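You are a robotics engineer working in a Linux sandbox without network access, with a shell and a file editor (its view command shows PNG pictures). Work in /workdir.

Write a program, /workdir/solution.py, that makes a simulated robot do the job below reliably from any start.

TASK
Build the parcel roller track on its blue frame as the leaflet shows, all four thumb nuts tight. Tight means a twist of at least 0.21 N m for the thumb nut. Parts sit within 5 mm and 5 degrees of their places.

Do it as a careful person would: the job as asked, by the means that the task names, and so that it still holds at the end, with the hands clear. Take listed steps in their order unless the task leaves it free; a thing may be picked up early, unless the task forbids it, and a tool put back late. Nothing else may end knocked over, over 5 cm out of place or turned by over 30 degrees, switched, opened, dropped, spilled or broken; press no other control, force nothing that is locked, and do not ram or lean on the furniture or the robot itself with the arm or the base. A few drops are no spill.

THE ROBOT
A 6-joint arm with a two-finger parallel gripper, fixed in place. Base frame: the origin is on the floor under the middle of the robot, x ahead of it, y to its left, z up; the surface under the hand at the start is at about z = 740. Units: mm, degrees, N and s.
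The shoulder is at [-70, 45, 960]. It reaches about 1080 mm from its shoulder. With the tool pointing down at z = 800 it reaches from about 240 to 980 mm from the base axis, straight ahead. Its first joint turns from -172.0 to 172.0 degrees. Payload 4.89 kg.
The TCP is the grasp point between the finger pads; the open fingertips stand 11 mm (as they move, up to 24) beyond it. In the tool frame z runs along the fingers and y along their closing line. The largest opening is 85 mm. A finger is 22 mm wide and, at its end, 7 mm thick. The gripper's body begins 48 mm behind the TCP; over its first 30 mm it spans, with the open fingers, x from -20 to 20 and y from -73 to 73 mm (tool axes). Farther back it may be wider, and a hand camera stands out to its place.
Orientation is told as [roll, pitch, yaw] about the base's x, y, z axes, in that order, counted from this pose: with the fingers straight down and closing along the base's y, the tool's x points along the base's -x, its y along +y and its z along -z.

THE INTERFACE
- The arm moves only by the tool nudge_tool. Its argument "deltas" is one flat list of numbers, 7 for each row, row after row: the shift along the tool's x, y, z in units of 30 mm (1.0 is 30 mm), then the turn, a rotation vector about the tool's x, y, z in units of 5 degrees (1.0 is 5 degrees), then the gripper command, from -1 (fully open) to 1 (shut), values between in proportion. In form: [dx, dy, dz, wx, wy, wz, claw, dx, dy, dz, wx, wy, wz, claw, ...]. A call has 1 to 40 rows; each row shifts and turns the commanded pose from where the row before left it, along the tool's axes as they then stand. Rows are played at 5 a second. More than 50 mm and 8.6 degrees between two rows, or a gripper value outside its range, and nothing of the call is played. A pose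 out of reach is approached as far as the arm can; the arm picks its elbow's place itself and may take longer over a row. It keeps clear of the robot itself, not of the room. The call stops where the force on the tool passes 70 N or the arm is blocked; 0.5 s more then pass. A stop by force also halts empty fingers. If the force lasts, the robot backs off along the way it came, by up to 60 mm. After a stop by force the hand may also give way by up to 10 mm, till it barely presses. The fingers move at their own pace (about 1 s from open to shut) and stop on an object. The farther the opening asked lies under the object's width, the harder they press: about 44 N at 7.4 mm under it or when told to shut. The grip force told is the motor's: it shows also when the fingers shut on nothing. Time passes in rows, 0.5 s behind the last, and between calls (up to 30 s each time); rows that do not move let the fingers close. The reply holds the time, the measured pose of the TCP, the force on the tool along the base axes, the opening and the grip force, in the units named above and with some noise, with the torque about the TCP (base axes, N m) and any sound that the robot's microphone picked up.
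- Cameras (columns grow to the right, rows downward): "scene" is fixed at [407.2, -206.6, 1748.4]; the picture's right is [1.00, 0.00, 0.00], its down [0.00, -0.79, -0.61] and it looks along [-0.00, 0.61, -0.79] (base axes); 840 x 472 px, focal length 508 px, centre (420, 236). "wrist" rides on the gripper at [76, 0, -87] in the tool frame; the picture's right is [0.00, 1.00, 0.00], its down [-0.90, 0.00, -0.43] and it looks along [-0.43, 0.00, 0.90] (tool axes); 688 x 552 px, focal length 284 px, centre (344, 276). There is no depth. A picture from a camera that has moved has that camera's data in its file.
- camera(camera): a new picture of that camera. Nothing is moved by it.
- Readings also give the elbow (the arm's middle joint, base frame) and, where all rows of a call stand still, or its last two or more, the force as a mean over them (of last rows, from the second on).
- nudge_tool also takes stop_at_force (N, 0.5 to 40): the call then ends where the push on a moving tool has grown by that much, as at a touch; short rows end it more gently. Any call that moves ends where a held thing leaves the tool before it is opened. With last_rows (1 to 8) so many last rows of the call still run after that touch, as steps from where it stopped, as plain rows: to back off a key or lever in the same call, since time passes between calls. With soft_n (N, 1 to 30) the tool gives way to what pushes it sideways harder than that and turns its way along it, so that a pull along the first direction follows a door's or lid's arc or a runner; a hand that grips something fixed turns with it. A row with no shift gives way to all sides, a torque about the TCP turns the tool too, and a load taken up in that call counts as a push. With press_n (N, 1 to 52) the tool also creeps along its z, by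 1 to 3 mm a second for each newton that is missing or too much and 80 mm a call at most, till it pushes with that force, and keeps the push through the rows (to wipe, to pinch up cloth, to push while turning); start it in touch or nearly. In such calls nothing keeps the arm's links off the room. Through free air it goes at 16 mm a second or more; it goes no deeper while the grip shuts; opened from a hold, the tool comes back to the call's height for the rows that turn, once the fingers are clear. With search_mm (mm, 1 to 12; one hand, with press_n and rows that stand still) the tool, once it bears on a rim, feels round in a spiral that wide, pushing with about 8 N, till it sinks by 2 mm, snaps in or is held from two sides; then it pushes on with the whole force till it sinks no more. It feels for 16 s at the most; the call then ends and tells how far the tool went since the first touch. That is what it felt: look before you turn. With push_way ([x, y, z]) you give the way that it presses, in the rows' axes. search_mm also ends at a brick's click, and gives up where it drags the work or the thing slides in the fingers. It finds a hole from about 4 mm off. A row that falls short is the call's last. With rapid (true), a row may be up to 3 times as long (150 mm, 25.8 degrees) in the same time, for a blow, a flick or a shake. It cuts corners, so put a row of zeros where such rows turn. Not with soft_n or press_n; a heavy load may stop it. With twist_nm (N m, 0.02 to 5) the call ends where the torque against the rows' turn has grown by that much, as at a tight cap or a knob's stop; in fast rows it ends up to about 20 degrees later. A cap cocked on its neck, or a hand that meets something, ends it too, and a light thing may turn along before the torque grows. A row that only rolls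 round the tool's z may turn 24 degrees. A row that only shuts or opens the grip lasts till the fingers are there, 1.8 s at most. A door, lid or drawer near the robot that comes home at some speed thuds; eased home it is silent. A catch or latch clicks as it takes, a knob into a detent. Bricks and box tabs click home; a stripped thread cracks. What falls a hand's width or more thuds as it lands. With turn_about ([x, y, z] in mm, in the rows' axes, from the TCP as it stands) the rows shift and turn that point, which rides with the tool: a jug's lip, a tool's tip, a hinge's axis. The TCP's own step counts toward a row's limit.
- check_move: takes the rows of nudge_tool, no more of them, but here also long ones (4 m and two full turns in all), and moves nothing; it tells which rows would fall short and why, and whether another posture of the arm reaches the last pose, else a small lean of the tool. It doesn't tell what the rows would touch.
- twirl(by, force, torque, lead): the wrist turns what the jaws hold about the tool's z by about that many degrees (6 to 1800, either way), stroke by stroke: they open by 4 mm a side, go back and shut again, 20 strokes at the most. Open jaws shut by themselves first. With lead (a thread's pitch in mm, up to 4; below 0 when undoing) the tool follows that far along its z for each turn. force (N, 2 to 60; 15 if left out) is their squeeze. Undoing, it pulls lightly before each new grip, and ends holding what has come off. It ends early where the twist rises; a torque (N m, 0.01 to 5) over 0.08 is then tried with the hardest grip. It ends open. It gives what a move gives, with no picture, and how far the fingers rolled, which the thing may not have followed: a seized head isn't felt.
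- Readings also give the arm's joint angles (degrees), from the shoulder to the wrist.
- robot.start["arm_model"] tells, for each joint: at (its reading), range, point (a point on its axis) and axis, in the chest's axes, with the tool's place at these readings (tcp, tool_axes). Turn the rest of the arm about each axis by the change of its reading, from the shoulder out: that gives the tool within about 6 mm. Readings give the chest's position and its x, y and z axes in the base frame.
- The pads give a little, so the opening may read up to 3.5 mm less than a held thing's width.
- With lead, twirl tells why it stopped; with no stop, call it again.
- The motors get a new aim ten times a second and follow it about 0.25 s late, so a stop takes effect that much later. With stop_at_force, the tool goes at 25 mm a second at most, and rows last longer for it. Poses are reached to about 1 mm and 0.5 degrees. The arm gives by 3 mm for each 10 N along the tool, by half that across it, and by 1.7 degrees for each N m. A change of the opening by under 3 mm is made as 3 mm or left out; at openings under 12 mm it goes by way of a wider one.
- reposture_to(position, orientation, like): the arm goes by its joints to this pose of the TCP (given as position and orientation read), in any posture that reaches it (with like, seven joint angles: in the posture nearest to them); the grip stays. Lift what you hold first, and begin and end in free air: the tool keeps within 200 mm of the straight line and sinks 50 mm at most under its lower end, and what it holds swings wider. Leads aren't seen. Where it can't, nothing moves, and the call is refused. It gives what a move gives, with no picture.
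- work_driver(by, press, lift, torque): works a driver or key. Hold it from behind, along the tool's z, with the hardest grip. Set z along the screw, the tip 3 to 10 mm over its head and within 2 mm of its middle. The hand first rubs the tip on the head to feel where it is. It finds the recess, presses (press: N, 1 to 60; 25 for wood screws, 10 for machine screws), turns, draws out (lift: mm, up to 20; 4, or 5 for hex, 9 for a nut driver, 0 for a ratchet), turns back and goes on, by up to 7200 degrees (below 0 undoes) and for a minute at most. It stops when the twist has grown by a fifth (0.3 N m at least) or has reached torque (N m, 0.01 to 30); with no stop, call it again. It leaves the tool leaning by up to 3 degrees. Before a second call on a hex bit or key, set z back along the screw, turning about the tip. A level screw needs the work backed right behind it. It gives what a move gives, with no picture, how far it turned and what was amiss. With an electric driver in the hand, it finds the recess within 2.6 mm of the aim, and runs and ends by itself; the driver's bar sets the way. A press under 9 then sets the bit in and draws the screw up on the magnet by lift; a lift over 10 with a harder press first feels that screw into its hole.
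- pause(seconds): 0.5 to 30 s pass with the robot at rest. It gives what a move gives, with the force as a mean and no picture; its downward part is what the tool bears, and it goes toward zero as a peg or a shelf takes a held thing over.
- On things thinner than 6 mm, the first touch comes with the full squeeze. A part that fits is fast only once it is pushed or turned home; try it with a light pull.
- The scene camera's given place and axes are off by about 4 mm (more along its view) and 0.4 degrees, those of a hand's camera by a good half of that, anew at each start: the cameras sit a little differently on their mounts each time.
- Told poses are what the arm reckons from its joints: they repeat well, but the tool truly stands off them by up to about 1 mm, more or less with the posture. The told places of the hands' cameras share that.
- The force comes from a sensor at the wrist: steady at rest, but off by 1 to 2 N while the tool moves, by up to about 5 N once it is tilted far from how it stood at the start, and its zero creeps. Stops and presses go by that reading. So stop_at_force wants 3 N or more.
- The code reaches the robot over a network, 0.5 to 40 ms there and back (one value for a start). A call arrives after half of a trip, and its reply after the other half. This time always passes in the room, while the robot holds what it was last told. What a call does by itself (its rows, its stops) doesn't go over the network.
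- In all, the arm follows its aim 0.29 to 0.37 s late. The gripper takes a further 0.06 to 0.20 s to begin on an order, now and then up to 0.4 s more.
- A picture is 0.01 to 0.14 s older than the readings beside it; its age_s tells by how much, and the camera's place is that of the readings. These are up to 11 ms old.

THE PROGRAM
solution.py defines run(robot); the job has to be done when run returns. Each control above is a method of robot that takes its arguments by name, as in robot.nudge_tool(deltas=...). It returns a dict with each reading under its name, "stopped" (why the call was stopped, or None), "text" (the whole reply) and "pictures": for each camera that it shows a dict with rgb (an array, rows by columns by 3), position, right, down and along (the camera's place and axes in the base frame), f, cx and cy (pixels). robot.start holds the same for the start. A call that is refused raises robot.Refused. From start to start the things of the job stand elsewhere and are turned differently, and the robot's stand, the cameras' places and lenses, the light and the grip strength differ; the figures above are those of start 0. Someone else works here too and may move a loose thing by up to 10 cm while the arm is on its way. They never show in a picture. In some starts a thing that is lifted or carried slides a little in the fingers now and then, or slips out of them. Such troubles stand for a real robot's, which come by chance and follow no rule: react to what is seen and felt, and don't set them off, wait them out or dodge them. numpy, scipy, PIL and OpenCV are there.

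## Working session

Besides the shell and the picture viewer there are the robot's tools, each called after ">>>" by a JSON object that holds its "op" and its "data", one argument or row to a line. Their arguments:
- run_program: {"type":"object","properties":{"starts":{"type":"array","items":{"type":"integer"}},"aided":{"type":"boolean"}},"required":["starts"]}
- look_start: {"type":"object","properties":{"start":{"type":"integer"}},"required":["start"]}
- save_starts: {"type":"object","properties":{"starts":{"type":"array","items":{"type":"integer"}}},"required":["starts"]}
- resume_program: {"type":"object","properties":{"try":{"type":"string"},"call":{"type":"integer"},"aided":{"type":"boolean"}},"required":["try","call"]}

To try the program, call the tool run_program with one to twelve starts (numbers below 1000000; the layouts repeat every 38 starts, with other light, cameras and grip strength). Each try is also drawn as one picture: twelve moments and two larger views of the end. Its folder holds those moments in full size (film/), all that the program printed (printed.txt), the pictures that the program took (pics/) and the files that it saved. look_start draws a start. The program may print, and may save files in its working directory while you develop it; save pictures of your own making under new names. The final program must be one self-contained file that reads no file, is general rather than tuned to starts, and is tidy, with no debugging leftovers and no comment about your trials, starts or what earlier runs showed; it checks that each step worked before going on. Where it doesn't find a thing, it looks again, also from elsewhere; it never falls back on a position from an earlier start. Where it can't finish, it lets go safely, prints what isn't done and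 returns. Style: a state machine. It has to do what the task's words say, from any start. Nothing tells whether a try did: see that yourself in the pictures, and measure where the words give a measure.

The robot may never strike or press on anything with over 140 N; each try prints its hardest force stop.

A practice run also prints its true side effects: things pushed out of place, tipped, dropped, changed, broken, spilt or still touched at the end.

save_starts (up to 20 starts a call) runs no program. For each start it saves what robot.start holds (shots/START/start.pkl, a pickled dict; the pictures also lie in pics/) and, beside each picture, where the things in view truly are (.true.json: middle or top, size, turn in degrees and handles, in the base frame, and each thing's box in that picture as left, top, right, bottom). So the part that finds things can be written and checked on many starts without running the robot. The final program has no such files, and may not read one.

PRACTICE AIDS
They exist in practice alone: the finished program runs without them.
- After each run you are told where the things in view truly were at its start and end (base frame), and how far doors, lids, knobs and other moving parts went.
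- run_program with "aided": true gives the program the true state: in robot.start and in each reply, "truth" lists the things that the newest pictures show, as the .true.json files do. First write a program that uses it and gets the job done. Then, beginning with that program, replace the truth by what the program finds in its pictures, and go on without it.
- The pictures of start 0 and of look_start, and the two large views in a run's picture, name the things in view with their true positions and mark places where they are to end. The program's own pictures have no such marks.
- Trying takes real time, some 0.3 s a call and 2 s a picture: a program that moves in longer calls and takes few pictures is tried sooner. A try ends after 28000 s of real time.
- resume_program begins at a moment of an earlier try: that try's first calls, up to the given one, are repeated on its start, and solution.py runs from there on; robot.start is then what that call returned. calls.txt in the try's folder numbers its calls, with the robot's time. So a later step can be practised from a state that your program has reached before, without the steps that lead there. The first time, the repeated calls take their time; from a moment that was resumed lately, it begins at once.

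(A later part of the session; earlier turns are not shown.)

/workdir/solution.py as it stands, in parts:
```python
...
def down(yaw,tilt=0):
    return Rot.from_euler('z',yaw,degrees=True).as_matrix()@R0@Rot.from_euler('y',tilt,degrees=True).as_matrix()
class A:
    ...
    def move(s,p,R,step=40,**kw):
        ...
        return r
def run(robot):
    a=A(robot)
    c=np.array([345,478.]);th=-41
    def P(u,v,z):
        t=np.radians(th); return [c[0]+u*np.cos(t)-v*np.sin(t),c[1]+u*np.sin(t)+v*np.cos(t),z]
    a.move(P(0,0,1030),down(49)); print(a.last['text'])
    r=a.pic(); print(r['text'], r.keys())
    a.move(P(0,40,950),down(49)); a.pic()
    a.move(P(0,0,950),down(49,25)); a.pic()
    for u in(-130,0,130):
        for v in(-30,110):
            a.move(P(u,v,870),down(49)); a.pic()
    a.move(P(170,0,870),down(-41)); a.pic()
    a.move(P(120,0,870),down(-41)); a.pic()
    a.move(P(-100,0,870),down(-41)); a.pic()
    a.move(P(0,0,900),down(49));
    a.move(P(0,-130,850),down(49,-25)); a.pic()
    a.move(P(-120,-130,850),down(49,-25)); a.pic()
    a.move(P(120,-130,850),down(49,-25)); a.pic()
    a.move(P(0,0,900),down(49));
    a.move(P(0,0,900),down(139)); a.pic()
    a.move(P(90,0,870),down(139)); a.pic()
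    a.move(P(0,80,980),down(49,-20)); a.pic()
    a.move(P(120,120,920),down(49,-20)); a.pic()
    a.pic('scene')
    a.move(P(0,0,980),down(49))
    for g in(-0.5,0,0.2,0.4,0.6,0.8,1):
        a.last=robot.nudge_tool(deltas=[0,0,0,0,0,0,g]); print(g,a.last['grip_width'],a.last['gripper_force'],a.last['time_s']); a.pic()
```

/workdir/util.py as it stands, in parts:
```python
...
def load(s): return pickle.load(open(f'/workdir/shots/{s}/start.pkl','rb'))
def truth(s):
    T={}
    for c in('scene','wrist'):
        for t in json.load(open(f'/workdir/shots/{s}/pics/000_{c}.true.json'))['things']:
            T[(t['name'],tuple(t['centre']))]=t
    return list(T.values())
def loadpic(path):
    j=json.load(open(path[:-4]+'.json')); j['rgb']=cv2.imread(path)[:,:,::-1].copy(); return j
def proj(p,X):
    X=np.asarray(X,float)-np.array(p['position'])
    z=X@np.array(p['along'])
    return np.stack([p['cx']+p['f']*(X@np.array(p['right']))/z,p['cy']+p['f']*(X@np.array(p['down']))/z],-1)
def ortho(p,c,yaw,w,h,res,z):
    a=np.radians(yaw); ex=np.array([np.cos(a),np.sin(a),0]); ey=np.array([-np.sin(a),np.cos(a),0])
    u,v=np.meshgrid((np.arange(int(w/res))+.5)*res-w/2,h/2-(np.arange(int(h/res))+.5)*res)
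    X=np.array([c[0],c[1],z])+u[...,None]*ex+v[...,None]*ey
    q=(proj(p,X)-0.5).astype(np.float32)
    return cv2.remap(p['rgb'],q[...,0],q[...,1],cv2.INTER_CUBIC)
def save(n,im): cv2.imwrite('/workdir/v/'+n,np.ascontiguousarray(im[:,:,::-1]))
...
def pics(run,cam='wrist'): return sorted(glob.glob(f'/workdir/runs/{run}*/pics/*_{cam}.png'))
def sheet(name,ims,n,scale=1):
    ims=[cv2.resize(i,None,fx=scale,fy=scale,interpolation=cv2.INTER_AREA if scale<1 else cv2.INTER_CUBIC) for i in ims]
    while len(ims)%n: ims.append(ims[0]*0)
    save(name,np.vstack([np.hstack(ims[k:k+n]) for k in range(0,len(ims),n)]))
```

```bash
cd /workdir; cat > o3.py <<'E'
from util import *
from scipy.optimize import least_squares
from scipy.spatial.transform import Rotation as Rot
P=[loadpic(p) for p in pics('004')]
O=[[(1,153,110),(2,755-688,31),(3,146,748-552),(13,46/1.7,353/1.7+60),(15,380/1.7,(826-469)/1.7+60),(17,953/1.7,(1048-938)/1.7)],
[(1,510,138),(2,1271-688,74),(3,528,777-552),(13,1028/1.7,401/1.7+60),(6,641,1297-1104)],
[(1,183,279),(2,820-688,282),(17,265/1.7,(993-938)/1.7),(10,1169-688,1422-1104)],
[(1,208,123),(2,827-688,43),(6,69,1281-1104),(13,218/1.7,454/1.7+60),(17,901/1.7,(1313-938)/1.7),(10,858-688,1318-1104)],
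[(1,265,210),(2,928-688,186),(3,253,857-552),(6,217,1396-1104),(10,1044-688,1255-1104),(17,581/1.7,(1339-938)/1.7)]]
def fix(p,h):
    R=np.array([p['right'],p['down'],p['along']]).T
    q=dict(p); q['position']=np.array(p['position'])+R@h[:3]; R=R@Rot.from_rotvec(h[3:6],degrees=True).as_matrix()
    q['right'],q['down'],q['along']=R.T; return q
def res(x):
    r=[]
    for i,o in enumerate(O):
        for k,u,v in o: r+=list(proj(fix(P[k],x[:6]),x[6+3*i:9+3*i])-(u,v))
    return np.r_[r,x[:3]/3,x[3:6]/.3]
s=least_squares(res,np.r_[np.zeros(6),[423,270,783,160,534,784,562,404,780,381,326,814,425,414,758]],loss='soft_l1')
print(s.x.round(2),s.fun.round(1))
X=s.x[6:].reshape(-1,3); c=(X[1]+X[2])/2; yaw=np.degrees(np.arctan2(*(X[0]-X[1])[1::-1])); print(c,yaw,np.linalg.norm(X[0]-X[1]),np.linalg.norm(X[0]-X[2]))
def grid(im,w,h,res):
    im=im.copy()
    for x in range(-int(w/2)//10*10,int(w/2),10):
        cv2.line(im,(int((x+w/2)/res),0),(int((x+w/2)/res),8 if x%50 else 20),(0,255,0),1)
    return im
ims=[grid(ortho(fix(P[k],s.x[:6]),c,yaw,400,240,.3,X[0,2]),400,240,.3) for k in (2,17)]
sheet('a.png',ims,1)
E
python3 o3.py
```

```text
[-2.8300e+00  1.2400e+00  3.3400e+00  3.0000e-02 -2.5000e-01 -6.0000e-02
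  4.2581e+02  2.7122e+02  7.8363e+02  1.6652e+02  5.3216e+02  7.8364e+02
  5.6169e+02  4.0818e+02  7.8824e+02  3.8404e+02  3.2707e+02  8.1611e+02
  4.2501e+02  4.1431e+02  7.5717e+02] [-1.  -1.3 -1.3  0.1  0.5  0.2  0.3  0.2 -0.7 -0.2 -0.6  0.7  0.4 -0.9
 -0.3  0.3  0.7  0.1  0.1  0.4 -0.4 -0.2  0.7  3.   0.6 -0.1 -0.2  0.2
 -3.5  2.2  0.7  0.1  0.3 -0.7  0.2  0.1 -1.6  0.9  0.1 -1.   0.5 -1.3
  0.4 -0.1 -0.6 -0.1  0.3 -0.2  0.2  0.3  0.8 -0.1  0.9 -0.3 -0.9  0.4
  1.1  0.1 -0.8 -0.2]
[364.10511549 470.17015952 785.93882618] -45.182994856206946 367.8653566418935 192.97910321782862
```

View /workdir/v/a.png

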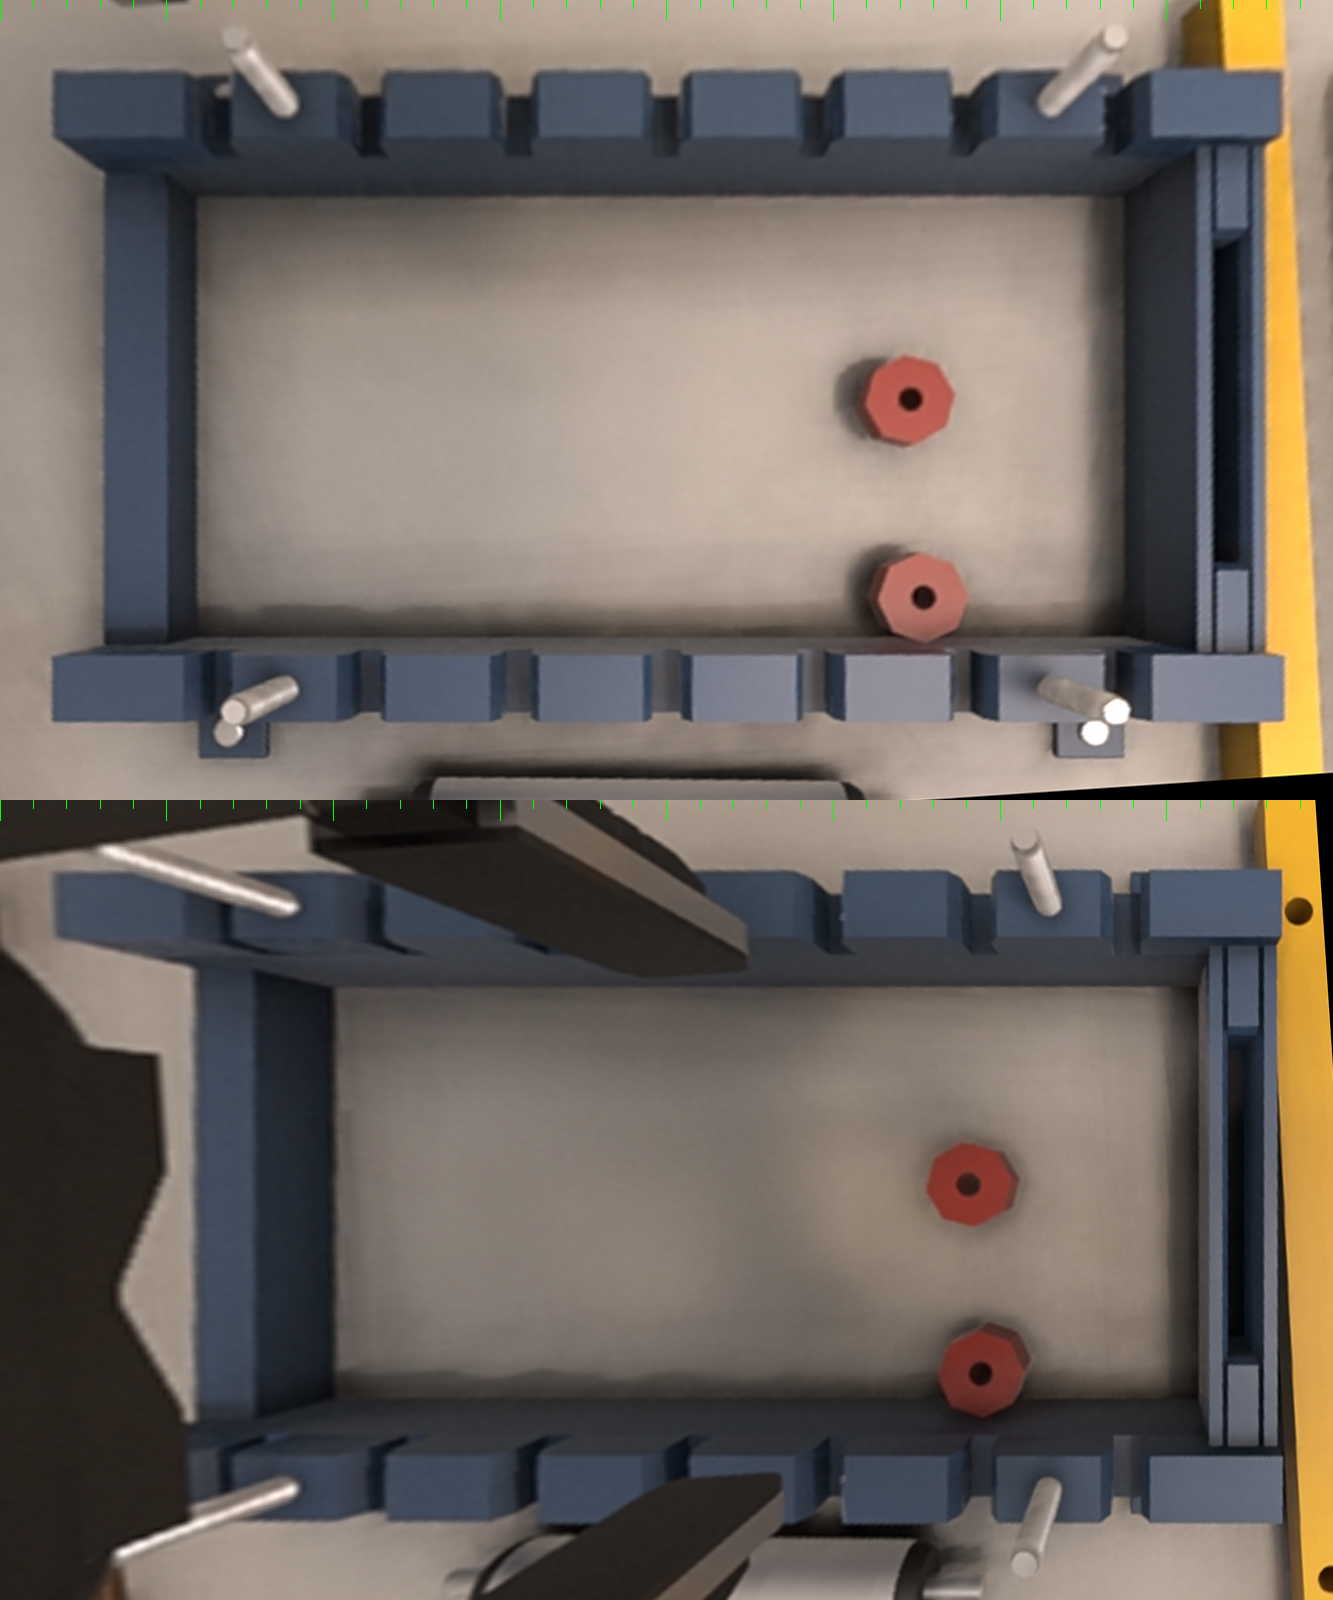

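```bash
cd /workdir; python3 -c "
from util import *
for s in range(38):
    T=[t for t in truth(s) if t['name'] in('guide bar','brake roller','steel roller','end stop','thumb nut')]
    r=[np.hypot(*t['centre'][:2]) for t in T]; a=[np.degrees(np.arctan2(t['centre'][1],t['centre'][0])) for t in T]
    print(s,int(min(r)),int(max(r)),int(min(a)),int(max(a)),end=' | ')
"
python3 - <<'E'
s=open('/workdir/solution.py').read()
head=s[:s.index('def run(robot)')]
open('/workdir/exphead.py','w').write(head)
open('/workdir/solution.py','w').write(head+'''
def run(robot):
    a=A(robot)
    def N(rows,tag='',**kw):
        t=time.time()
        r=a.last=robot.nudge_tool(deltas=[float(x) for x in np.ravel(rows)],**kw); print(tag,r['position'],r['orientation'],r['ft_force'],r['wrist_torque'],r['grip_width'],r['gripper_force'],r['time_s'],r['stopped'],round(time.time()-t,2)); return r
    a.move([600,150,900],down(0))
    for k in range(4): N([0,0,0,0,0,0,-1],'zero')
    for k in range(5): N([0,0.3/30,0,0,0,0,-1],'y+.3')
    for k in range(4): N([0,0,0,0,0,0.2/5,-1],'wz .2')
    for k in range(4): N([0,0,2/30,0,0,0,-1],'z2')
    for k in range(3): N([0,0,10/30,0,0,0,-1],'z10')
    for k in range(3): N([0,0,-10/30,0,0,0,-1]+[0,0,0,0,0,0,-1]*2,'z-10 +2 still')
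    for k in range(4): a.move([650,150,860],down(0))
    for k in range(4): a.move([650,120,830],down(20))
    for g in(-1,0,0.35):
        a.g=g
        N([0,0,0,0,0,0,g]); a.move([650,120,780],down(0))
        r=N([0,0,2/30,0,0,0,g]*20,'touch',stop_at_force=4); print(r['text'])
        r=robot.pause(seconds=1); print(r['position'],r['ft_force'])
        N([0,0,0,0,0,0,g],'zero')
        N([0,0,-10/30,0,0,0,g],'up10')
    a.move([650,120,900],down(0))
''')
E
```

```text
0 458 943 12 89 | 1 404 987 -24 54 | 2 371 929 -35 54 | 3 501 959 6 87 | 4 567 908 -27 52 | 5 392 911 -90 -2 | 6 450 966 15 85 | 7 390 841 -97 -7 | 8 470 887 -91 -10 | 9 480 981 -68 -2 | 10 404 861 1 82 | 11 422 1006 -21 51 | 12 459 1044 -34 44 | 13 484 964 7 84 | 14 528 962 5 85 | 15 397 915 -22 53 | 16 473 908 -39 33 | 17 478 867 1 86 | 18 419 950 12 86 | 19 501 814 -88 -1 | 20 434 876 3 91 | 21 459 927 -100 -20 | 22 466 889 0 87 | 23 543 1020 21 87 | 24 444 999 13 86 | 25 495 979 12 86 | 26 415 897 -2 87 | 27 633 1078 -73 0 | 28 486 906 5 82 | 29 506 919 -32 48 | 30 494 898 12 82 | 31 446 976 -18 51 | 32 452 835 3 88 | 33 442 1057 -24 51 | 34 409 992 -26 41 | 35 420 972 -73 0 | 36 462 964 7 80 | 37 491 1054 -25 51 | 
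```

>>> {"op": "run_program", "data": {
  "starts": [0]
}}

```text
start 0: the program ran to its end; ended at 59 s after 51 calls; force stops 0; side effects: none; picture: runs/005_start0/film.png
truly, at the start (base frame, mm): steel roller middle [241.0, 912.0, 754.0], turned -146.0 degrees; steel roller middle [34.0, 635.0, 763.0], turned 56.0 degrees; steel roller middle [260.0, 378.0, 754.0], turned -136.0 degrees; brake roller middle [141.0, 793.0, 763.0], turned 56.0 degrees; steel roller middle [61.0, 674.0, 763.0], turned 56.0 degrees; steel roller middle [114.0, 754.0, 763.0], turned 56.0 degrees; brake roller middle [7.0, 595.0, 763.0], turned 56.0 degrees; guide bar middle [495.0, 315.0, 750.0], turned 48.0 degrees; guide bar middle [516.0, 257.0, 750.0], turned 48.0 degrees; end stop middle [699.0, 293.0, 790.0], turned -62.0 degrees; thumb nut middle [381.0, 365.0, 749.0], turned 93.0 degrees; thumb nut middle [784.0, 240.0, 749.0], turned -128.0 degrees; thumb nut middle [425.0, 414.0, 749.0], turned 143.0 degrees; thumb nut middle [546.0, 117.0, 749.0], turned -139.0 degrees; roller cradle middle [87.0, 714.0, 754.0], turned 56.0 degrees
truly, at the end (base frame, mm): steel roller middle [241.0, 912.0, 754.0], turned -146.0 degrees; steel roller middle [34.0, 635.0, 763.0], turned 56.0 degrees; steel roller middle [260.0, 378.0, 754.0], turned -136.0 degrees; brake roller middle [141.0, 793.0, 763.0], turned 56.0 degrees; steel roller middle [61.0, 674.0, 763.0], turned 56.0 degrees; steel roller middle [114.0, 754.0, 763.0], turned 56.0 degrees; guide bar middle [495.0, 315.0, 750.0], turned 48.0 degrees; guide bar middle [516.0, 257.0, 750.0], turned 48.0 degrees; end stop middle [699.0, 293.0, 790.0], turned -62.0 degrees; thumb nut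 middle [381.0, 365.0, 749.0], turned 93.0 degrees; thumb nut middle [784.0, 240.0, 749.0], turned -128.0 degrees; thumb nut middle [425.0, 414.0, 749.0], turned 143.0 degrees; thumb nut middle [546.0, 117.0, 749.0], turned -139.0 degrees; slotted block middle [699.0, 293.0, 755.0], turned -62.0 degrees; red tape gun middle [940.0, -115.0, 769.0], turned 55.0 degrees
.8, 0.0, 106.3, 139.3, 90.0, -1.4] [] 0.35 43.7
touch [650.4, 119.3, 762.4] [0.0, -0.1, 0.0] [0.1, -1.1, 0.8] [0.17, 0.01, 0.02] 43.2 0.0 46.4 stopped in row 11: the force on the tool changed by as much as was asked; the commanded pose now lies on the row's line, as far along as the tool got 1.15
time_s: 46.4
position: [650.4, 119.3, 762.4]
orientation: [0.0, -0.1, 0.0]
ft_force: [0.1, -1.1, 0.8]
wrist_torque: [0.17, 0.01, 0.02]
grip_width: 43.2
gripper_force: 0.0
joint angles: [-1.4, 34.6, 0.0, 106.6, 141.3, 90.0, -1.4]
elbow: [301.9, 0.9, 1310.1]
joints allow a turn about the tool's z of: [170.0, -170.0]
chest position: [-0.2, -0.1, 960.0]
chest axes: [[1.0, 0.0, 0.0], [0.0, 1.0, 0.0], [0.0, 0.0, 1.0]]
stopped in row 11: the force on the tool changed by as much as was asked; the commanded pose now lies on the row's line, as far along as the tool got
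[650.4, 119.3, 762.5] [0.0, -1.0, 0.8]
zero [650.4, 119.3, 762.5] [-0.1, -0.1, 0.0] [0.0, -1.3, 0.7] [0.19, 0.0, 0.02] 43.2 0.2 48.7 None 0.46
up10 [650.4, 119.2, 772.3] [-0.1, -0.1, 0.0] [-0.2, -0.9, -1.5] [0.12, -0.02, -0.02] 43.2 0.1 49.6 None 0.34
 [650.4, 119.3, 772.4] [-0.1, -0.1, 0.0] [-0.2, -1.0, -1.2] [0.14, -0.02, -0.02] 28.1 0.1 50.8 None 0.7
move 1 [-0.7  0.2 -0.7] [-0.1  0.1 -0. ] None [-1.3, 32.7, 0.0, 106.5, 139.2, 90.1, -1.3] [] 0.39 51.6
touch [649.4, 120.2, 763.9] [0.0, -0.1, 0.0] [-0.1, -0.8, 0.1] [0.1, -0.03, 0.02] 28.1 0.1 54.2 stopped in row 10: the force on the tool changed by as much as was asked; the commanded pose now lies on the row's line, as far along as the tool got 1.03
time_s: 54.2
position: [649.4, 120.2, 763.9]
orientation: [0.0, -0.1, 0.0]
ft_force: [-0.1, -0.8, 0.1]
wrist_torque: [0.1, -0.03, 0.02]
grip_width: 28.1
gripper_force: 0.1
joint angles: [-1.3, 34.4, 0.0, 106.7, 141.2, 90.0, -1.3]
elbow: [299.9, 1.1, 1311.0]
joints allow a turn about the tool's z of: [170.0, -170.0]
chest position: [-0.2, -0.1, 960.0]
chest axes: [[1.0, 0.0, 0.0], [0.0, 1.0, 0.0], [0.0, 0.0, 1.0]]
stopped in row 10: the force on the tool changed by as much as was asked; the commanded pose now lies on the row's line, as far along as the tool got
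[649.4, 120.2, 764.0] [-0.6, -0.9, -0.1]
zero [649.4, 120.2, 764.0] [-0.1, -0.1, 0.0] [-0.2, -0.7, 0.0] [0.1, -0.01, 0.02] 28.1 0.0 56.6 None 0.59
up10 [649.6, 120.3, 773.7] [-0.1, -0.1, 0.0] [-0.3, -1.0, -1.0] [0.14, -0.05, -0.02] 28.1 0.0 57.4 None 0.43
move 4 [-0.2  0.5  0.2] [-0.1  0.2 -0. ] None [-1.3, 21.7, 0.0, 101.2, 123.1, 90.1, -1.3] [] 0.54 58.9
```

```bash
cd /workdir; cat runs/005*/printed.txt | grep -v -e '^chest' -e '^elbow' -e '^joint' | cut -c1-220
```

```text
move 16 [-0.5 -0.3 -0.1] [ 0.1 -0.1 -0. ] None [1.6, 16.8, 0.0, 108.2, 124.9, 89.9, 1.7] [] 1.58 3.9
zero [599.6, 149.7, 900.1] [0.0, 0.0, 0.0] [-0.2, -0.7, 0.0] [0.09, -0.03, 0.0] 85.3 0.1 4.7 None 0.35
zero [599.5, 149.8, 900.1] [0.0, 0.0, 0.0] [-0.4, -0.8, -0.1] [0.09, -0.06, -0.01] 85.3 0.1 5.6 None 0.34
zero [599.5, 149.8, 900.1] [0.0, 0.0, 0.0] [-0.4, -0.5, 0.0] [0.07, -0.06, 0.0] 85.3 0.0 6.4 None 0.55
zero [599.5, 149.8, 900.1] [0.0, 0.0, 0.0] [-0.5, -0.5, -0.1] [0.07, -0.06, 0.0] 85.3 0.0 7.3 None 0.49
y+.3 [599.5, 149.8, 900.1] [0.0, 0.0, 0.0] [-0.5, -0.6, 0.0] [0.07, -0.06, -0.01] 85.3 0.0 8.1 None 0.33
y+.3 [599.5, 150.9, 899.9] [0.0, 0.0, -0.1] [-0.5, -1.0, 0.0] [0.13, -0.07, 0.0] 85.3 0.1 8.9 None 0.31
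y+.3 [599.5, 150.9, 899.9] [0.0, 0.0, 0.0] [-0.4, -1.0, 0.2] [0.12, -0.06, 0.0] 85.3 0.1 9.8 None 0.35
y+.3 [599.5, 150.9, 899.9] [0.0, 0.0, 0.0] [-0.6, -0.9, 0.0] [0.11, -0.08, -0.01] 85.3 0.0 10.7 None 0.34
y+.3 [599.5, 150.9, 899.9] [0.0, 0.0, 0.0] [-0.4, -0.9, 0.2] [0.12, -0.06, 0.01] 85.3 0.0 11.5 None 0.6
wz .2 [599.5, 150.9, 899.9] [0.0, 0.0, 0.0] [-0.5, -0.9, 0.1] [0.11, -0.07, 0.0] 85.3 0.1 12.3 None 0.34
wz .2 [599.4, 152.0, 900.1] [0.0, 0.0, -0.5] [-0.9, -1.0, 0.2] [0.14, -0.13, 0.01] 85.3 0.1 13.2 None 0.33
wz .2 [599.5, 151.9, 900.0] [0.0, 0.0, -0.5] [-0.7, -1.2, 0.2] [0.17, -0.1, 0.0] 85.3 0.1 14.0 None 0.35
wz .2 [599.5, 151.9, 900.0] [0.0, 0.0, -0.5] [-0.9, -1.3, 0.4] [0.17, -0.15, -0.01] 85.3 0.1 14.9 None 0.34
z2 [599.4, 150.7, 898.3] [0.0, 0.0, -0.6] [-0.7, -0.5, 0.3] [0.07, -0.08, 0.01] 85.3 0.1 15.7 None 0.37
z2 [599.3, 151.9, 896.0] [0.0, 0.0, -0.5] [-0.9, -0.8, -0.1] [0.11, -0.13, 0.02] 85.3 0.0 16.6 None 0.55
z2 [599.2, 150.7, 893.9] [0.0, 0.0, -0.6] [0.1, -0.7, -0.2] [0.11, 0.01, 0.01] 85.3 0.0 17.4 None 0.38
z2 [599.3, 151.3, 892.2] [0.0, 0.0, -0.5] [0.0, -0.3, 0.5] [0.04, 0.02, 0.01] 85.3 0.1 18.3 None 0.43
z10 [599.3, 151.1, 882.0] [0.0, 0.0, -0.5] [0.0, -1.2, 0.2] [0.18, -0.01, 0.0] 85.3 0.0 19.1 None 0.47
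z10 [599.5, 151.2, 872.0] [0.0, 0.0, -0.5] [0.0, -0.8, 0.4] [0.1, 0.01, 0.0] 85.3 0.1 20.0 None 0.44
z10 [599.4, 151.2, 862.2] [0.0, 0.0, -0.5] [-0.7, -0.6, -0.2] [0.09, -0.11, 0.02] 85.3 0.1 20.8 None 0.41
z-10 +2 still [599.3, 151.4, 872.3] [0.0, 0.0, -0.5] [-0.1, -0.6, -0.5] [0.1, -0.03, -0.01] 85.3 0.0 22.1 None 0.68
z-10 +2 still [599.2, 151.4, 881.9] [0.0, 0.0, -0.5] [-0.2, -1.2, -0.8] [0.16, -0.04, -0.01] 85.3 0.0 23.3 None 0.47
z-10 +2 still [599.2, 151.3, 892.2] [0.0, 0.0, -0.5] [0.0, -0.4, -1.0] [0.05, 0.02, -0.02] 85.3 0.1 24.6 None 0.5
move 2 [-0.1 -0.5 -0.5] [ 0.  -0.1 -0.6] None [1.5, 25.8, 0.0, 102.1, 127.8, 90.0, 2.1] [] 0.39 25.6
move 1 [-0.2  0.5  0.3] [-0.  -0.1  0.4] None [1.6, 25.7, 0.0, 102.1, 127.8, 90.0, 1.2] [] 0.33 26.5
move 1 [-0.2  0.4  0.2] [-0.   0.5 -0.2] None [1.6, 25.6, 0.0, 102.5, 128.6, 90.0, 1.7] [] 0.63 27.3
move 1 [-0.1 -0.7  0.2] [ 0.  -0.1 -0.2] None [1.5, 25.7, 0.0, 102.2, 127.8, 90.0, 1.6] [] 0.34 28.1
move 3 [1.  0.2 0.2] [ 0.1 -0.   0.3] None [-1.4, 27.8, 0.0, 104.5, 132.2, 89.9, -21.7] [] 0.51 29.4
move 1 [-0.3  0.1 -0.4] [ 0.1 -0.1  0.2] None [-1.4, 27.7, 0.0, 104.7, 132.3, 90.0, -21.6] [] 0.35 30.2
move 1 [-0.3  0.1 -0.3] [ 0.1 -0.1 -0.3] None [-1.4, 27.7, 0.0, 104.7, 132.3, 90.0, -21.1] [] 0.35 31.1
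move 1 [-0.3  0.1 -0.3] [ 0.1 -0.1 -0.3] None [-1.4, 27.7, 0.0, 104.7, 132.3, 90.0, -21.1] [] 0.45 31.9
 [649.7, 120.1, 829.7] [0.1, 0.1, 19.7] [0.1, -0.5, 0.5] [0.08, 0.02, 0.02] 85.3 0.1 32.8 None 0.57
move 3 [ 0.3 -0.5  0.5] [-0.3  0.   0.4] None [-1.3, 32.7, 0.0, 106.2, 138.9, 90.3, -1.6] [] 0.51 34.0
touch [650.5, 119.6, 751.2] [-0.2, 0.0, 0.5] [-0.2, -1.2, 0.9] [0.13, -0.03, 0.0] 85.3 0.0 38.0 stopped in row 17: the force on the tool changed by as much as was asked; the commanded pose now lies on the row's line, as 
time_s: 38.0
position: [650.5, 119.6, 751.2]
orientation: [-0.2, 0.0, 0.5]
ft_force: [-0.2, -1.2, 0.9]
wrist_torque: [0.13, -0.03, 0.0]
grip_width: 85.3
gripper_force: 0.0
stopped in row 17: the force on the tool changed by as much as was asked; the commanded pose now lies on the row's line, as far along as the tool got
[650.5, 119.7, 751.3] [-0.5, -1.3, 0.9]
zero [650.5, 119.7, 751.3] [-0.2, 0.0, 0.5] [-0.4, -1.0, 1.0] [0.1, -0.04, 0.02] 85.3 0.3 40.4 None 0.37
up10 [650.5, 119.3, 760.7] [-0.3, -0.1, 0.4] [-0.1, -0.6, -1.1] [0.08, -0.01, -0.01] 85.3 0.0 41.2 None 0.5
 [650.5, 119.8, 762.1] [-0.1, -0.1, 0.5] [-0.6, 0.8, 2.8] [0.22, 0.02, 0.0] 43.2 0.7 42.9 None 0.63
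move 1 [ 0.4 -0.8 -1.1] [0.  0.1 0. ] None [-1.4, 32.8, 0.0, 106.3, 139.3, 90.0, -1.4] [] 0.35 43.7
touch [650.4, 119.3, 762.4] [0.0, -0.1, 0.0] [0.1, -1.1, 0.8] [0.17, 0.01, 0.02] 43.2 0.0 46.4 stopped in row 11: the force on the tool changed by as much as was asked; the commanded pose now lies on the row's line, as f
time_s: 46.4
position: [650.4, 119.3, 762.4]
orientation: [0.0, -0.1, 0.0]
ft_force: [0.1, -1.1, 0.8]
wrist_torque: [0.17, 0.01, 0.02]
grip_width: 43.2
gripper_force: 0.0
stopped in row 11: the force on the tool changed by as much as was asked; the commanded pose now lies on the row's line, as far along as the tool got
[650.4, 119.3, 762.5] [0.0, -1.0, 0.8]
zero [650.4, 119.3, 762.5] [-0.1, -0.1, 0.0] [0.0, -1.3, 0.7] [0.19, 0.0, 0.02] 43.2 0.2 48.7 None 0.46
up10 [650.4, 119.2, 772.3] [-0.1, -0.1, 0.0] [-0.2, -0.9, -1.5] [0.12, -0.02, -0.02] 43.2 0.1 49.6 None 0.34
 [650.4, 119.3, 772.4] [-0.1, -0.1, 0.0] [-0.2, -1.0, -1.2] [0.14, -0.02, -0.02] 28.1 0.1 50.8 None 0.7
move 1 [-0.7  0.2 -0.7] [-0.1  0.1 -0. ] None [-1.3, 32.7, 0.0, 106.5, 139.2, 90.1, -1.3] [] 0.39 51.6
touch [649.4, 120.2, 763.9] [0.0, -0.1, 0.0] [-0.1, -0.8, 0.1] [0.1, -0.03, 0.02] 28.1 0.1 54.2 stopped in row 10: the force on the tool changed by as much as was asked; the commanded pose now lies on the row's line, as 
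time_s: 54.2
position: [649.4, 120.2, 763.9]
orientation: [0.0, -0.1, 0.0]
ft_force: [-0.1, -0.8, 0.1]
wrist_torque: [0.1, -0.03, 0.02]
grip_width: 28.1
gripper_force: 0.1
stopped in row 10: the force on the tool changed by as much as was asked; the commanded pose now lies on the row's line, as far along as the tool got
[649.4, 120.2, 764.0] [-0.6, -0.9, -0.1]
zero [649.4, 120.2, 764.0] [-0.1, -0.1, 0.0] [-0.2, -0.7, 0.0] [0.1, -0.01, 0.02] 28.1 0.0 56.6 None 0.59
up10 [649.6, 120.3, 773.7] [-0.1, -0.1, 0.0] [-0.3, -1.0, -1.0] [0.14, -0.05, -0.02] 28.1 0.0 57.4 None 0.43
move 4 [-0.2  0.5  0.2] [-0.1  0.2 -0. ] None [-1.3, 21.7, 0.0, 101.2, 123.1, 90.1, -1.3] [] 0.54 58.9
```

```bash
cd /workdir; cat > o4.py <<'E'
from util import *
P=[loadpic(p) for p in pics('004')]
from scipy.spatial.transform import Rotation as Rot
h=np.array([-2.83,1.24,3.34,.03,-.25,-.06])
R=np.array([[0,1,0],[-.9029,0,-.4298],[-.4298,0,.9029]]).T
t=np.array([76,0,-87.])+R@h[:3]; R=R@Rot.from_rotvec(h[3:],degrees=True).as_matrix()
cam=dict(position=t,right=R[:,0],down=R[:,1],along=R[:,2],f=283.8,cx=344,cy=276)
ims=[]
for k,w in((20,85.3),(22,42.4),(24,25.2),(26,8.3)):
    im=(255*(P[k]['rgb']/255)**.55).astype(np.uint8)
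    a=w/2; tip=11+np.sqrt(57.5**2-(37-(85.4-w)/2)**2)-44
    for sg in(1,):
      for (x,y0,y1,s0,s1),col in(((11,a,a+7.5,0,37.5),(255,0,0)),((13.5,a+1,a+32,38,58),(0,255,0)),((19.5,a+1,a+14,38,51),(0,100,255))):
        V=np.array([[i*x,sg*y,tip-s] for i in(-1,1) for y in(y0,y1) for s in(s0,s1)])
        q=cv2.convexHull(proj(cam,V).astype(np.float32))
        cv2.polylines(im,[np.int32(q)],True,col,1)
    ims.append(im[270:])
sheet('a.png',ims,2,1.15)
E
python3 o4.py
```

```text
(no output)
```

View /workdir/v/a.png

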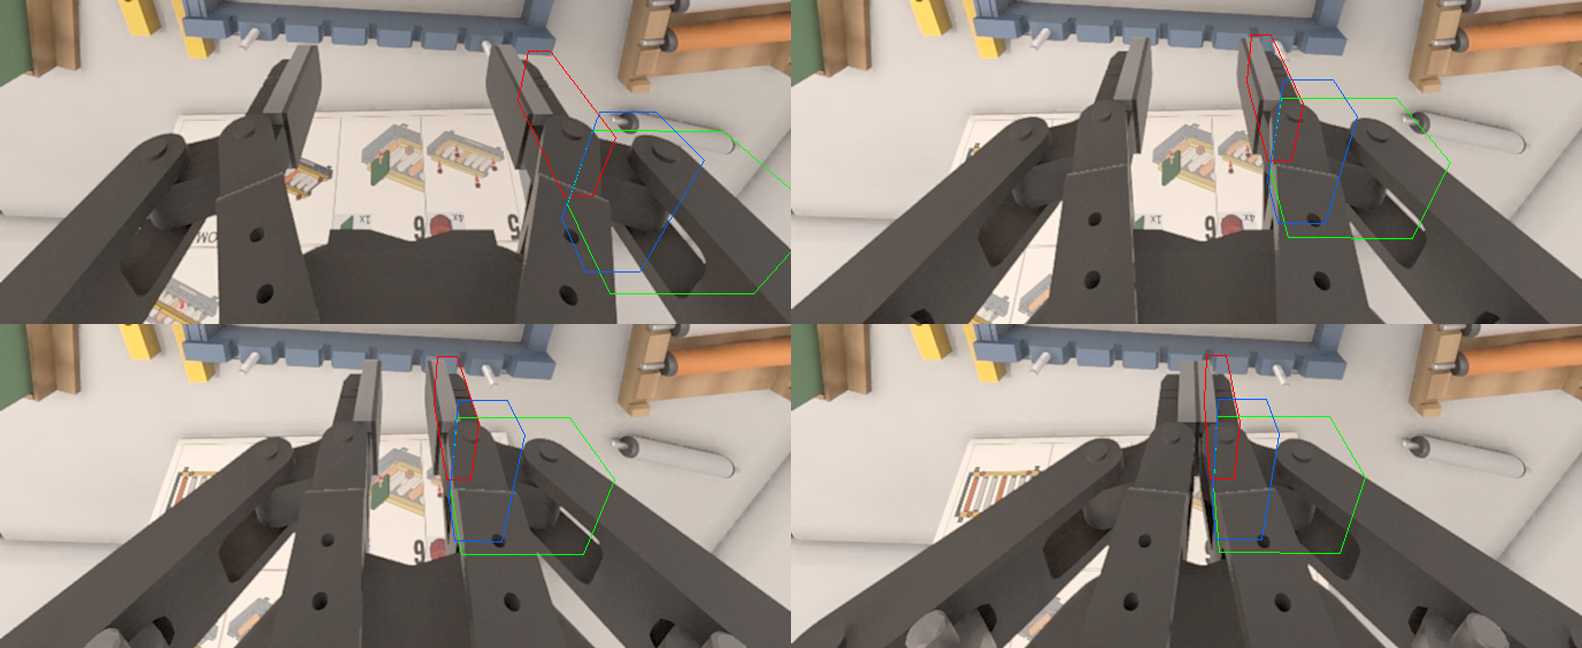

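```bash
cd /workdir; sed -i 's/((20,85.3),(22,42.4),(24,25.2),(26,8.3))/((19,85.3),(21,42.4),(23,25.2),(25,8.3))/; s/\[76,0,-87.\]/[75.5,0,-86.5]/; s/((13.5,a+1,a+32,38,58),(0,255,0)),((19.5,a+1,a+14,38,51),(0,100,255))/((13.5,a+20,a+32,45,58),(0,255,0)),((13.5,a+1,a+14,38,51),(0,100,255))/' o4.py; python3 o4.py
python3 -c "
from util import *
from scipy.spatial.transform import Rotation as Rot
for s in range(0,38,4):
    d=load(s); p=d['pictures']['wrist']; R=Rot.from_euler('xyz',d['orientation'],degrees=True).as_matrix()@np.diag([-1.,1,-1])
    print(s,(R.T@(np.array(p['position'])-d['position'])).round(1),(R.T@p['along']).round(3),(R.T@p['right']).round(3),p['f'],d['orientation'],d['arm_model']['point'][0], d['arm_model']['range'][-1])
"
```

```text
0 [ 75.3   0.5 -86.4] [-0.43  -0.001  0.903] [-0.     1.     0.001] 283.8 [0.0, 0.0, 0.0] [60.0, 0.0, 0.0] [-175.0, 175.0]
4 [ 74.9   0.1 -86.4] [-0.429  0.     0.904] [-0.     1.    -0.001] 283.8 [0.0, 0.0, 0.0] [60.0, 0.0, 0.0] [-175.0, 175.0]
8 [ 75.7  -0.6 -86.8] [-0.429  0.001  0.903] [ 0.003  1.    -0.   ] 283.8 [0.0, 0.0, -0.1] [60.0, 0.0, 0.0] [-175.0, 175.0]
12 [ 76.2   0.7 -86.7] [-0.431 -0.001  0.902] [-0.001  1.     0.001] 283.8 [0.0, 0.1, 0.0] [60.0, 0.0, 0.0] [-175.0, 175.0]
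16 [ 75.6  -0.4 -86.9] [-0.432 -0.002  0.902] [-0.     1.     0.002] 283.8 [0.0, 0.1, 0.1] [60.0, 0.0, 0.0] [-175.0, 175.0]
20 [ 75.2   0.2 -86.4] [-0.431  0.     0.903] [-0.001  1.    -0.001] 283.8 [0.1, 0.0, 0.0] [60.0, 0.0, 0.0] [-175.0, 175.0]
24 [ 75.2   0.3 -86.3] [-0.43  -0.001  0.903] [-0.001  1.     0.001] 283.8 [0.0, 0.0, 0.0] [60.0, 0.0, 0.0] [-175.0, 175.0]
28 [ 76.2   0.7 -86.4] [-0.43   0.     0.903] [-0.001  1.    -0.001] 283.8 [0.0, 0.0, 0.0] [60.0, 0.0, 0.0] [-175.0, 175.0]
32 [ 75.9   0.7 -86.4] [-0.43  -0.     0.903] [-0.001  1.    -0.   ] 283.8 [-0.1, 0.1, 0.0] [60.0, 0.0, 0.0] [-175.0, 175.0]
36 [ 75.8   0.4 -86.8] [-0.429  0.     0.903] [ 0.001  1.    -0.   ] 283.8 [0.0, -0.1, 0.0] [60.0, 0.0, 0.0] [-175.0, 175.0]
```

View /workdir/v/a.png

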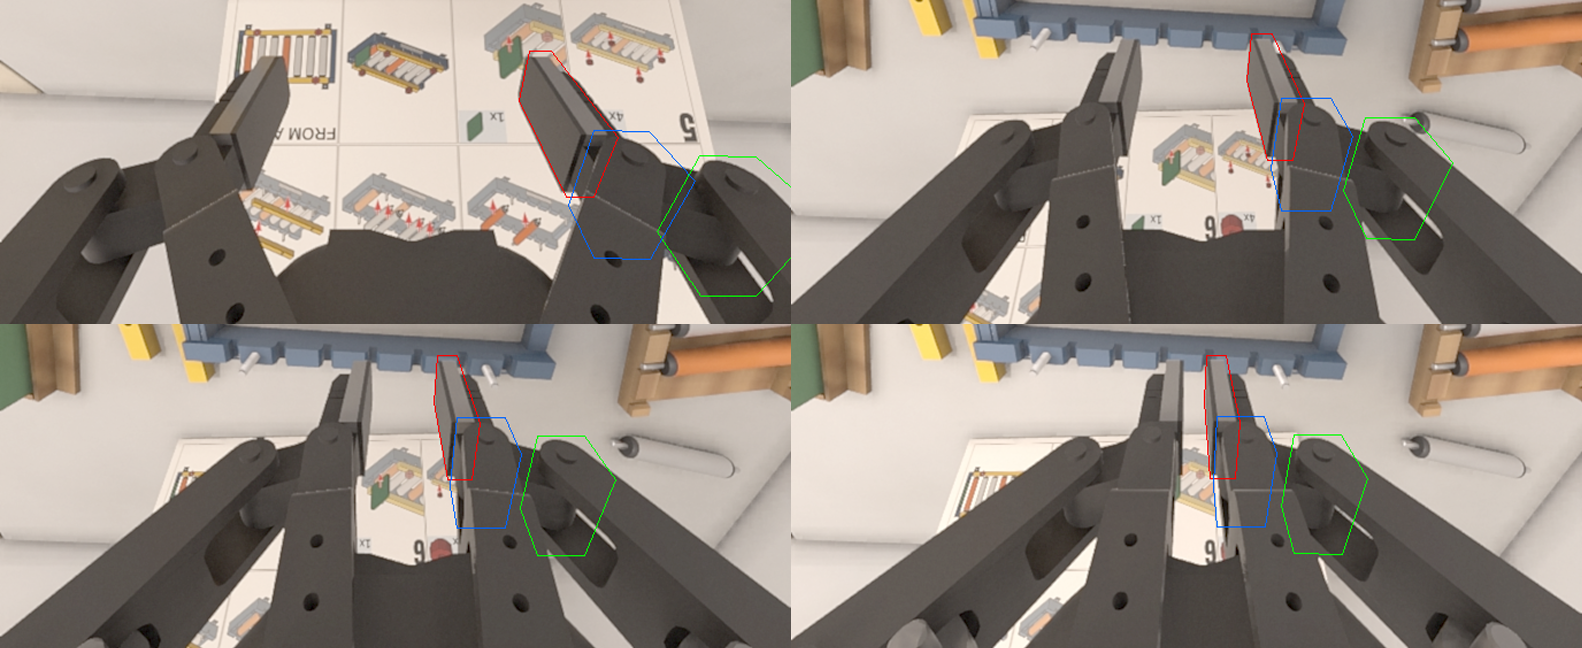

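```bash
cd /workdir; python3 - <<'E'
import re,numpy as np
from util import *
L=open('runs/004_start0/printed.txt').read()
P=[loadpic(p) for p in pics('004')]
import importlib; import exphead as e
c=np.array([345,478.]);th=-41
def Q(u,v,z):
    t=np.radians(th); return np.array([c[0]+u*np.cos(t)-v*np.sin(t),c[1]+u*np.sin(t)+v*np.cos(t),z])
T=[Q(0,0,1030),Q(0,40,950),Q(0,0,950)]+[Q(u,v,870) for u in(-130,0,130) for v in(-30,110)]+[Q(170,0,870),Q(120,0,870),Q(-100,0,870)]
M=re.findall(r'move \d+ \[([^\]]*)\]',L)
for k,t in enumerate(T):
    p=P[k+1]; tcp=t+np.array(M[k].split(),float); R=np.array([p['right'],p['down'],p['along']]).T
    Rm=np.array([[0,1,0],[-.9029,0,-.4298],[-.4298,0,.9029]]).T
    print((Rm@R.T@(np.array(p['position'])-tcp)).round(1),end=' ')
E
```

```text
[ 75.    0.2 -86.2] [ 75.2  -0.1 -86.2] [ 74.9  -0.1 -86.8] [ 74.7  -0.1 -86.7] [ 74.9  -0.  -86.5] [ 75.   -0.  -86.5] [ 75.4  -0.2 -86.4] [ 75.   -0.1 -86.6] [ 75.3  -0.1 -86.5] [ 75.8   0.6 -86.4] [ 75.7   0.7 -86.4] [ 75.5   0.4 -86.5] 
```

```bash
cd /workdir; cat > core0.py <<'E'
import numpy as np, cv2
from scipy.spatial.transform import Rotation
TABLE=740.
def shift(x=0.,y=0.,z=0.):
    T=np.eye(4); T[:3,3]=x,y,z; return T
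def turn(x=0.,y=0.,z=0.):
    T=np.eye(4); T[:3,:3]=cv2.Rodrigues(np.radians([x,y,z],dtype=float))[0]; return T
def step(d): return shift(*d[:3])@turn(*d[3:6])
def apply(T,p): return np.asarray(p,float)@T[:3,:3].T+T[:3,3]
def box(x0,x1,y0,y1,z0,z1): return np.array([[x,y,z] for x in(x0,x1) for y in(y0,y1) for z in(z0,z1)],float)
class View:
    def __init__(s,p,white=None):
        s.told=np.eye(4); s.told[:3]=np.column_stack([p['right'],p['down'],p['along'],p['position']])
        s.told[:3,:3]=Rotation.from_matrix(s.told[:3,:3]).as_matrix()
        s.pose=s.told; s.f=p['f']; s.c=np.array([p['cx'],p['cy']])-.5
        rgb=p['rgb'].astype(np.float32)
        if white is None:
            px=rgb[::4,::4].reshape(-1,3); px=px[px.min(1)>60]
            white=np.median(px,0)
            for k in range(3):
                n=px/white; white=np.median(px[n.max(1)/n.min(1)<1.15],0)
        s.white=white
        s.rgb=rgb/white
    def project(s,X,pose=None):
        T=s.pose if pose is None else pose
        q=(X-T[:3,3])@T[:3,:3]
        return s.c+s.f*q[...,:2]/np.maximum(q[...,2:],1)
    def blue(s):
        r,g,b=cv2.split(cv2.GaussianBlur(s.rgb,(0,0),.8))
        return ((b>1.3*r+.02)&(b>1.08*g)&(g>r)&(r<.62)).astype(np.float32)
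    def top(s,img,centre,half,res,z):
        a=np.arange(-half,half+res/2,res); x,y=np.meshgrid(centre[0]+a,centre[1]+a)
        q=s.project(np.dstack([x,y,np.full_like(x,z)])).astype(np.float32)
        return cv2.remap(img,q[...,0],q[...,1],cv2.INTER_LINEAR)
def rough_frame(views):
    res=6;half=1100
    m=np.max([v.top(v.blue(),(0,0),half,res,TABLE+25) for v in views],0)
    best=(-1,)
    a=np.arange(-40,41)*res; x,y=np.meshgrid(a,a)
    for yaw in range(0,180,3):
        c,s=np.cos(np.radians(yaw)),np.sin(np.radians(yaw))
        d=np.maximum(abs(c*x+s*y)-175,abs(c*y-s*x)-87.5)
        ring=abs(d)<12; off=(abs(d)>35)&(d<50)
        k=(ring/ring.sum()-off/off.sum()).astype(np.float32)
        sc=cv2.filter2D(m,-1,k); i,j=np.unravel_index(sc.argmax(),sc.shape)
        if sc[i,j]>best[0]: best=(sc[i,j],j*res-half,i*res-half,yaw)
    sc,x,y,yaw=best
    if -np.sin(np.radians(yaw))*x+np.cos(np.radians(yaw))*y<0: yaw-=180
    return sc,x,y,yaw
E
cat > o5.py <<'E'
from util import *
from core0 import *
import time
out={}
for s in range(38):
    d=load(s); V=[View(d['pictures'][c]) for c in('scene','wrist')]
    t=time.time(); r=rough_frame(V); out[s]=r
    F=np.linalg.inv(shift(r[1],r[2],740)@turn(z=r[3]))
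    print(s,np.round(r,2),V[0].white,V[1].white,apply(F,[60,0,0])[:2].round(),[ (apply(F,t['centre'])[:2].round(),t['yaw']-r[3]) for t in truth(s) if t['name']=='leaflet'])
pickle.dump(out,open('rough.pkl','wb'))
im=np.full((800,1400,3),255,np.uint8)
col={'steel roller':(90,90,90),'brake roller':(255,120,0),'guide bar':(200,180,0),'end stop':(0,160,0),'thumb nut':(255,0,0),'roller cradle':(150,90,30),'leaflet':(0,0,0)}
cv2.rectangle(im,(700-185,550-97),(700+185,550+97),(0,0,255),2)
for s in range(38):
    r=out[s]; F=np.linalg.inv(shift(r[1],r[2],740)@turn(z=r[3]))
    for t in truth(s):
        if t['name'] not in col or t['centre'][2]==763: continue
        a,b,_=np.array(t['size'])/2
        q=apply(F@shift(*t['centre'])@turn(z=t['yaw']),[[-a,-b,0],[a,-b,0],[a,b,0],[-a,b,0]])[:,:2]*[1,-1]+[700,550]
        cv2.polylines(im,[np.int32(q)],True,col[t['name']],1)
save('a.png',im)
E
python3 o5.py
```

```text
0 [  0.96 370.   472.   -45.  ] [153. 148. 141.] [152. 139. 127.] [ 115. -553.] []
1 [  0.81 544.   214.   -93.  ] [131. 124. 110.] [161. 140. 117.] [ 239. -472.] [(array([ 47., 298.]), -3.0)]
2 [  0.98 490.   172.   -90.  ] [139. 130. 116.] [134. 126. 112.] [ 172. -430.] []
3 [  0.92 406.   502.   -45.  ] [150. 145. 136.] [147. 137. 127.] [ 110. -600.] []
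4 [  0.69 592.   166.   -90.  ] [130. 128. 122.] [149. 147. 138.] [ 166. -532.] []
5 [   0.96  394.   -362.   -135.  ] [138. 137. 128.] [117. 115. 109.] [ -20. -492.] []
6 [  0.97 412.   508.   -45.  ] [162. 152. 131.] [159. 149. 130.] [ 110. -608.] []
7 [   0.9  316.  -434.  -138. ] [159. 152. 143.] [158. 154. 142.] [-100. -494.] [(array([  4., 310.]), 10.0)]
8 [   0.92  400.   -440.   -135.  ] [164. 160. 165.] [154. 152. 150.] [ -71. -552.] [(array([ 26., 309.]), 11.0)]
9 [   0.93  538.   -374.   -135.  ] [153. 151. 151.] [134. 133. 131.] [  74. -602.] []
10 [  0.91 364.   400.   -45.  ] [167. 160. 149.] [182. 171. 157.] [  68. -498.] [(array([ 28., 313.]), -6.0)]
11 [  0.96 592.   178.   -90.  ] [142. 129. 121.] [122. 115. 109.] [ 178. -532.] [(array([ -3., 307.]), -8.0)]
12 [  0.96 646.   124.   -90.  ] [136. 134. 129.] [128. 124. 118.] [ 124. -586.] []
13 [  0.96 436.   472.   -45.  ] [130. 124. 115.] [139. 131. 120.] [  68. -600.] []
14 [  0.95 364.   478.   -45.  ] [133. 127. 120.] [124. 118. 109.] [ 123. -553.] []
15 [  0.95 592.   208.   -90.  ] [161. 145. 130.] [148. 141. 129.] [ 208. -532.] []
16 [  0.89 592.   -20.   -90.  ] [117. 116. 112.] [88. 88. 84.] [ -20. -532.] []
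17 [  0.93 358.   394.   -45.  ] [149. 143. 132.] [133. 130. 119.] [  68. -489.] []
18 [  0.95 400.   436.   -45.  ] [122. 120. 117.] [117. 112. 105.] [  68. -549.] []
19 [   0.96  394.   -368.   -135.  ] [133. 129. 127.] [131. 127. 124.] [ -24. -496.] []
20 [  0.93 358.   466.   -42.  ] [162. 156. 148.] [187. 184. 174.] [  90. -546.] []
21 [   0.92  328.   -506.   -135.  ] [134. 129. 123.] [148. 144. 138.] [-168. -547.] []
22 [  0.94 406.   430.   -45.  ] [145. 138. 125.] [148. 146. 133.] [  59. -549.] []
23 [  0.96 370.   616.   -45.  ] [122. 110.  97.] [116. 110.  98.] [ 216. -655.] []
24 [  0.94 406.   496.   -45.  ] [129. 129. 117.] [131. 125. 113.] [ 106. -595.] []
25 [  0.55 400.   508.   -48.  ] [128. 124. 117.] [150. 142. 130.] [ 150. -593.] []
26 [  0.88 334.   436.   -42.  ] [116. 117. 111.] [161. 148. 133.] [  88. -507.] [(array([ 61., 291.]), -1.0)]
27 [   0.89  622.   -356.   -132.  ] [154. 144. 130.] [166. 161. 149.] [ 111. -656.] []
28 [  0.93 406.   508.   -45.  ] [143. 133. 125.] [140. 128. 116.] [ 115. -604.] []
29 [  0.94 598.   118.   -90.  ] [157. 152. 137.] [150. 140. 122.] [ 118. -538.] [(array([ 40., 295.]), 8.0)]
30 [  0.93 430.   466.   -45.  ] [132. 130. 119.] [130. 126. 118.] [  68. -591.] []
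31 [  0.96 592.   172.   -90.  ] [161. 145. 129.] [128. 121. 110.] [ 172. -532.] []
32 [  0.95 370.   472.   -48.  ] [132. 130. 126.] [104.  98.  91.] [ 143. -546.] []
33 [  0.96 592.   226.   -90.  ] [179. 167. 156.] [153. 144. 139.] [ 226. -532.] []
34 [  0.92 592.   124.   -90.  ] [137. 131. 123.] [131. 126. 121.] [ 124. -532.] []
35 [   0.93  490.   -344.   -135.  ] [159. 150. 134.] [169. 160. 142.] [  61. -547.] [(array([ 34., 304.]), 15.0)]
36 [  0.88 442.   484.   -48.  ] [158. 149. 132.] [144. 140. 126.] [ 104. -608.] [(array([-12., 308.]), 9.0)]
37 [  0.92 646.   220.   -90.  ] [141. 141. 129.] [122. 116. 104.] [ 220. -586.] []
```

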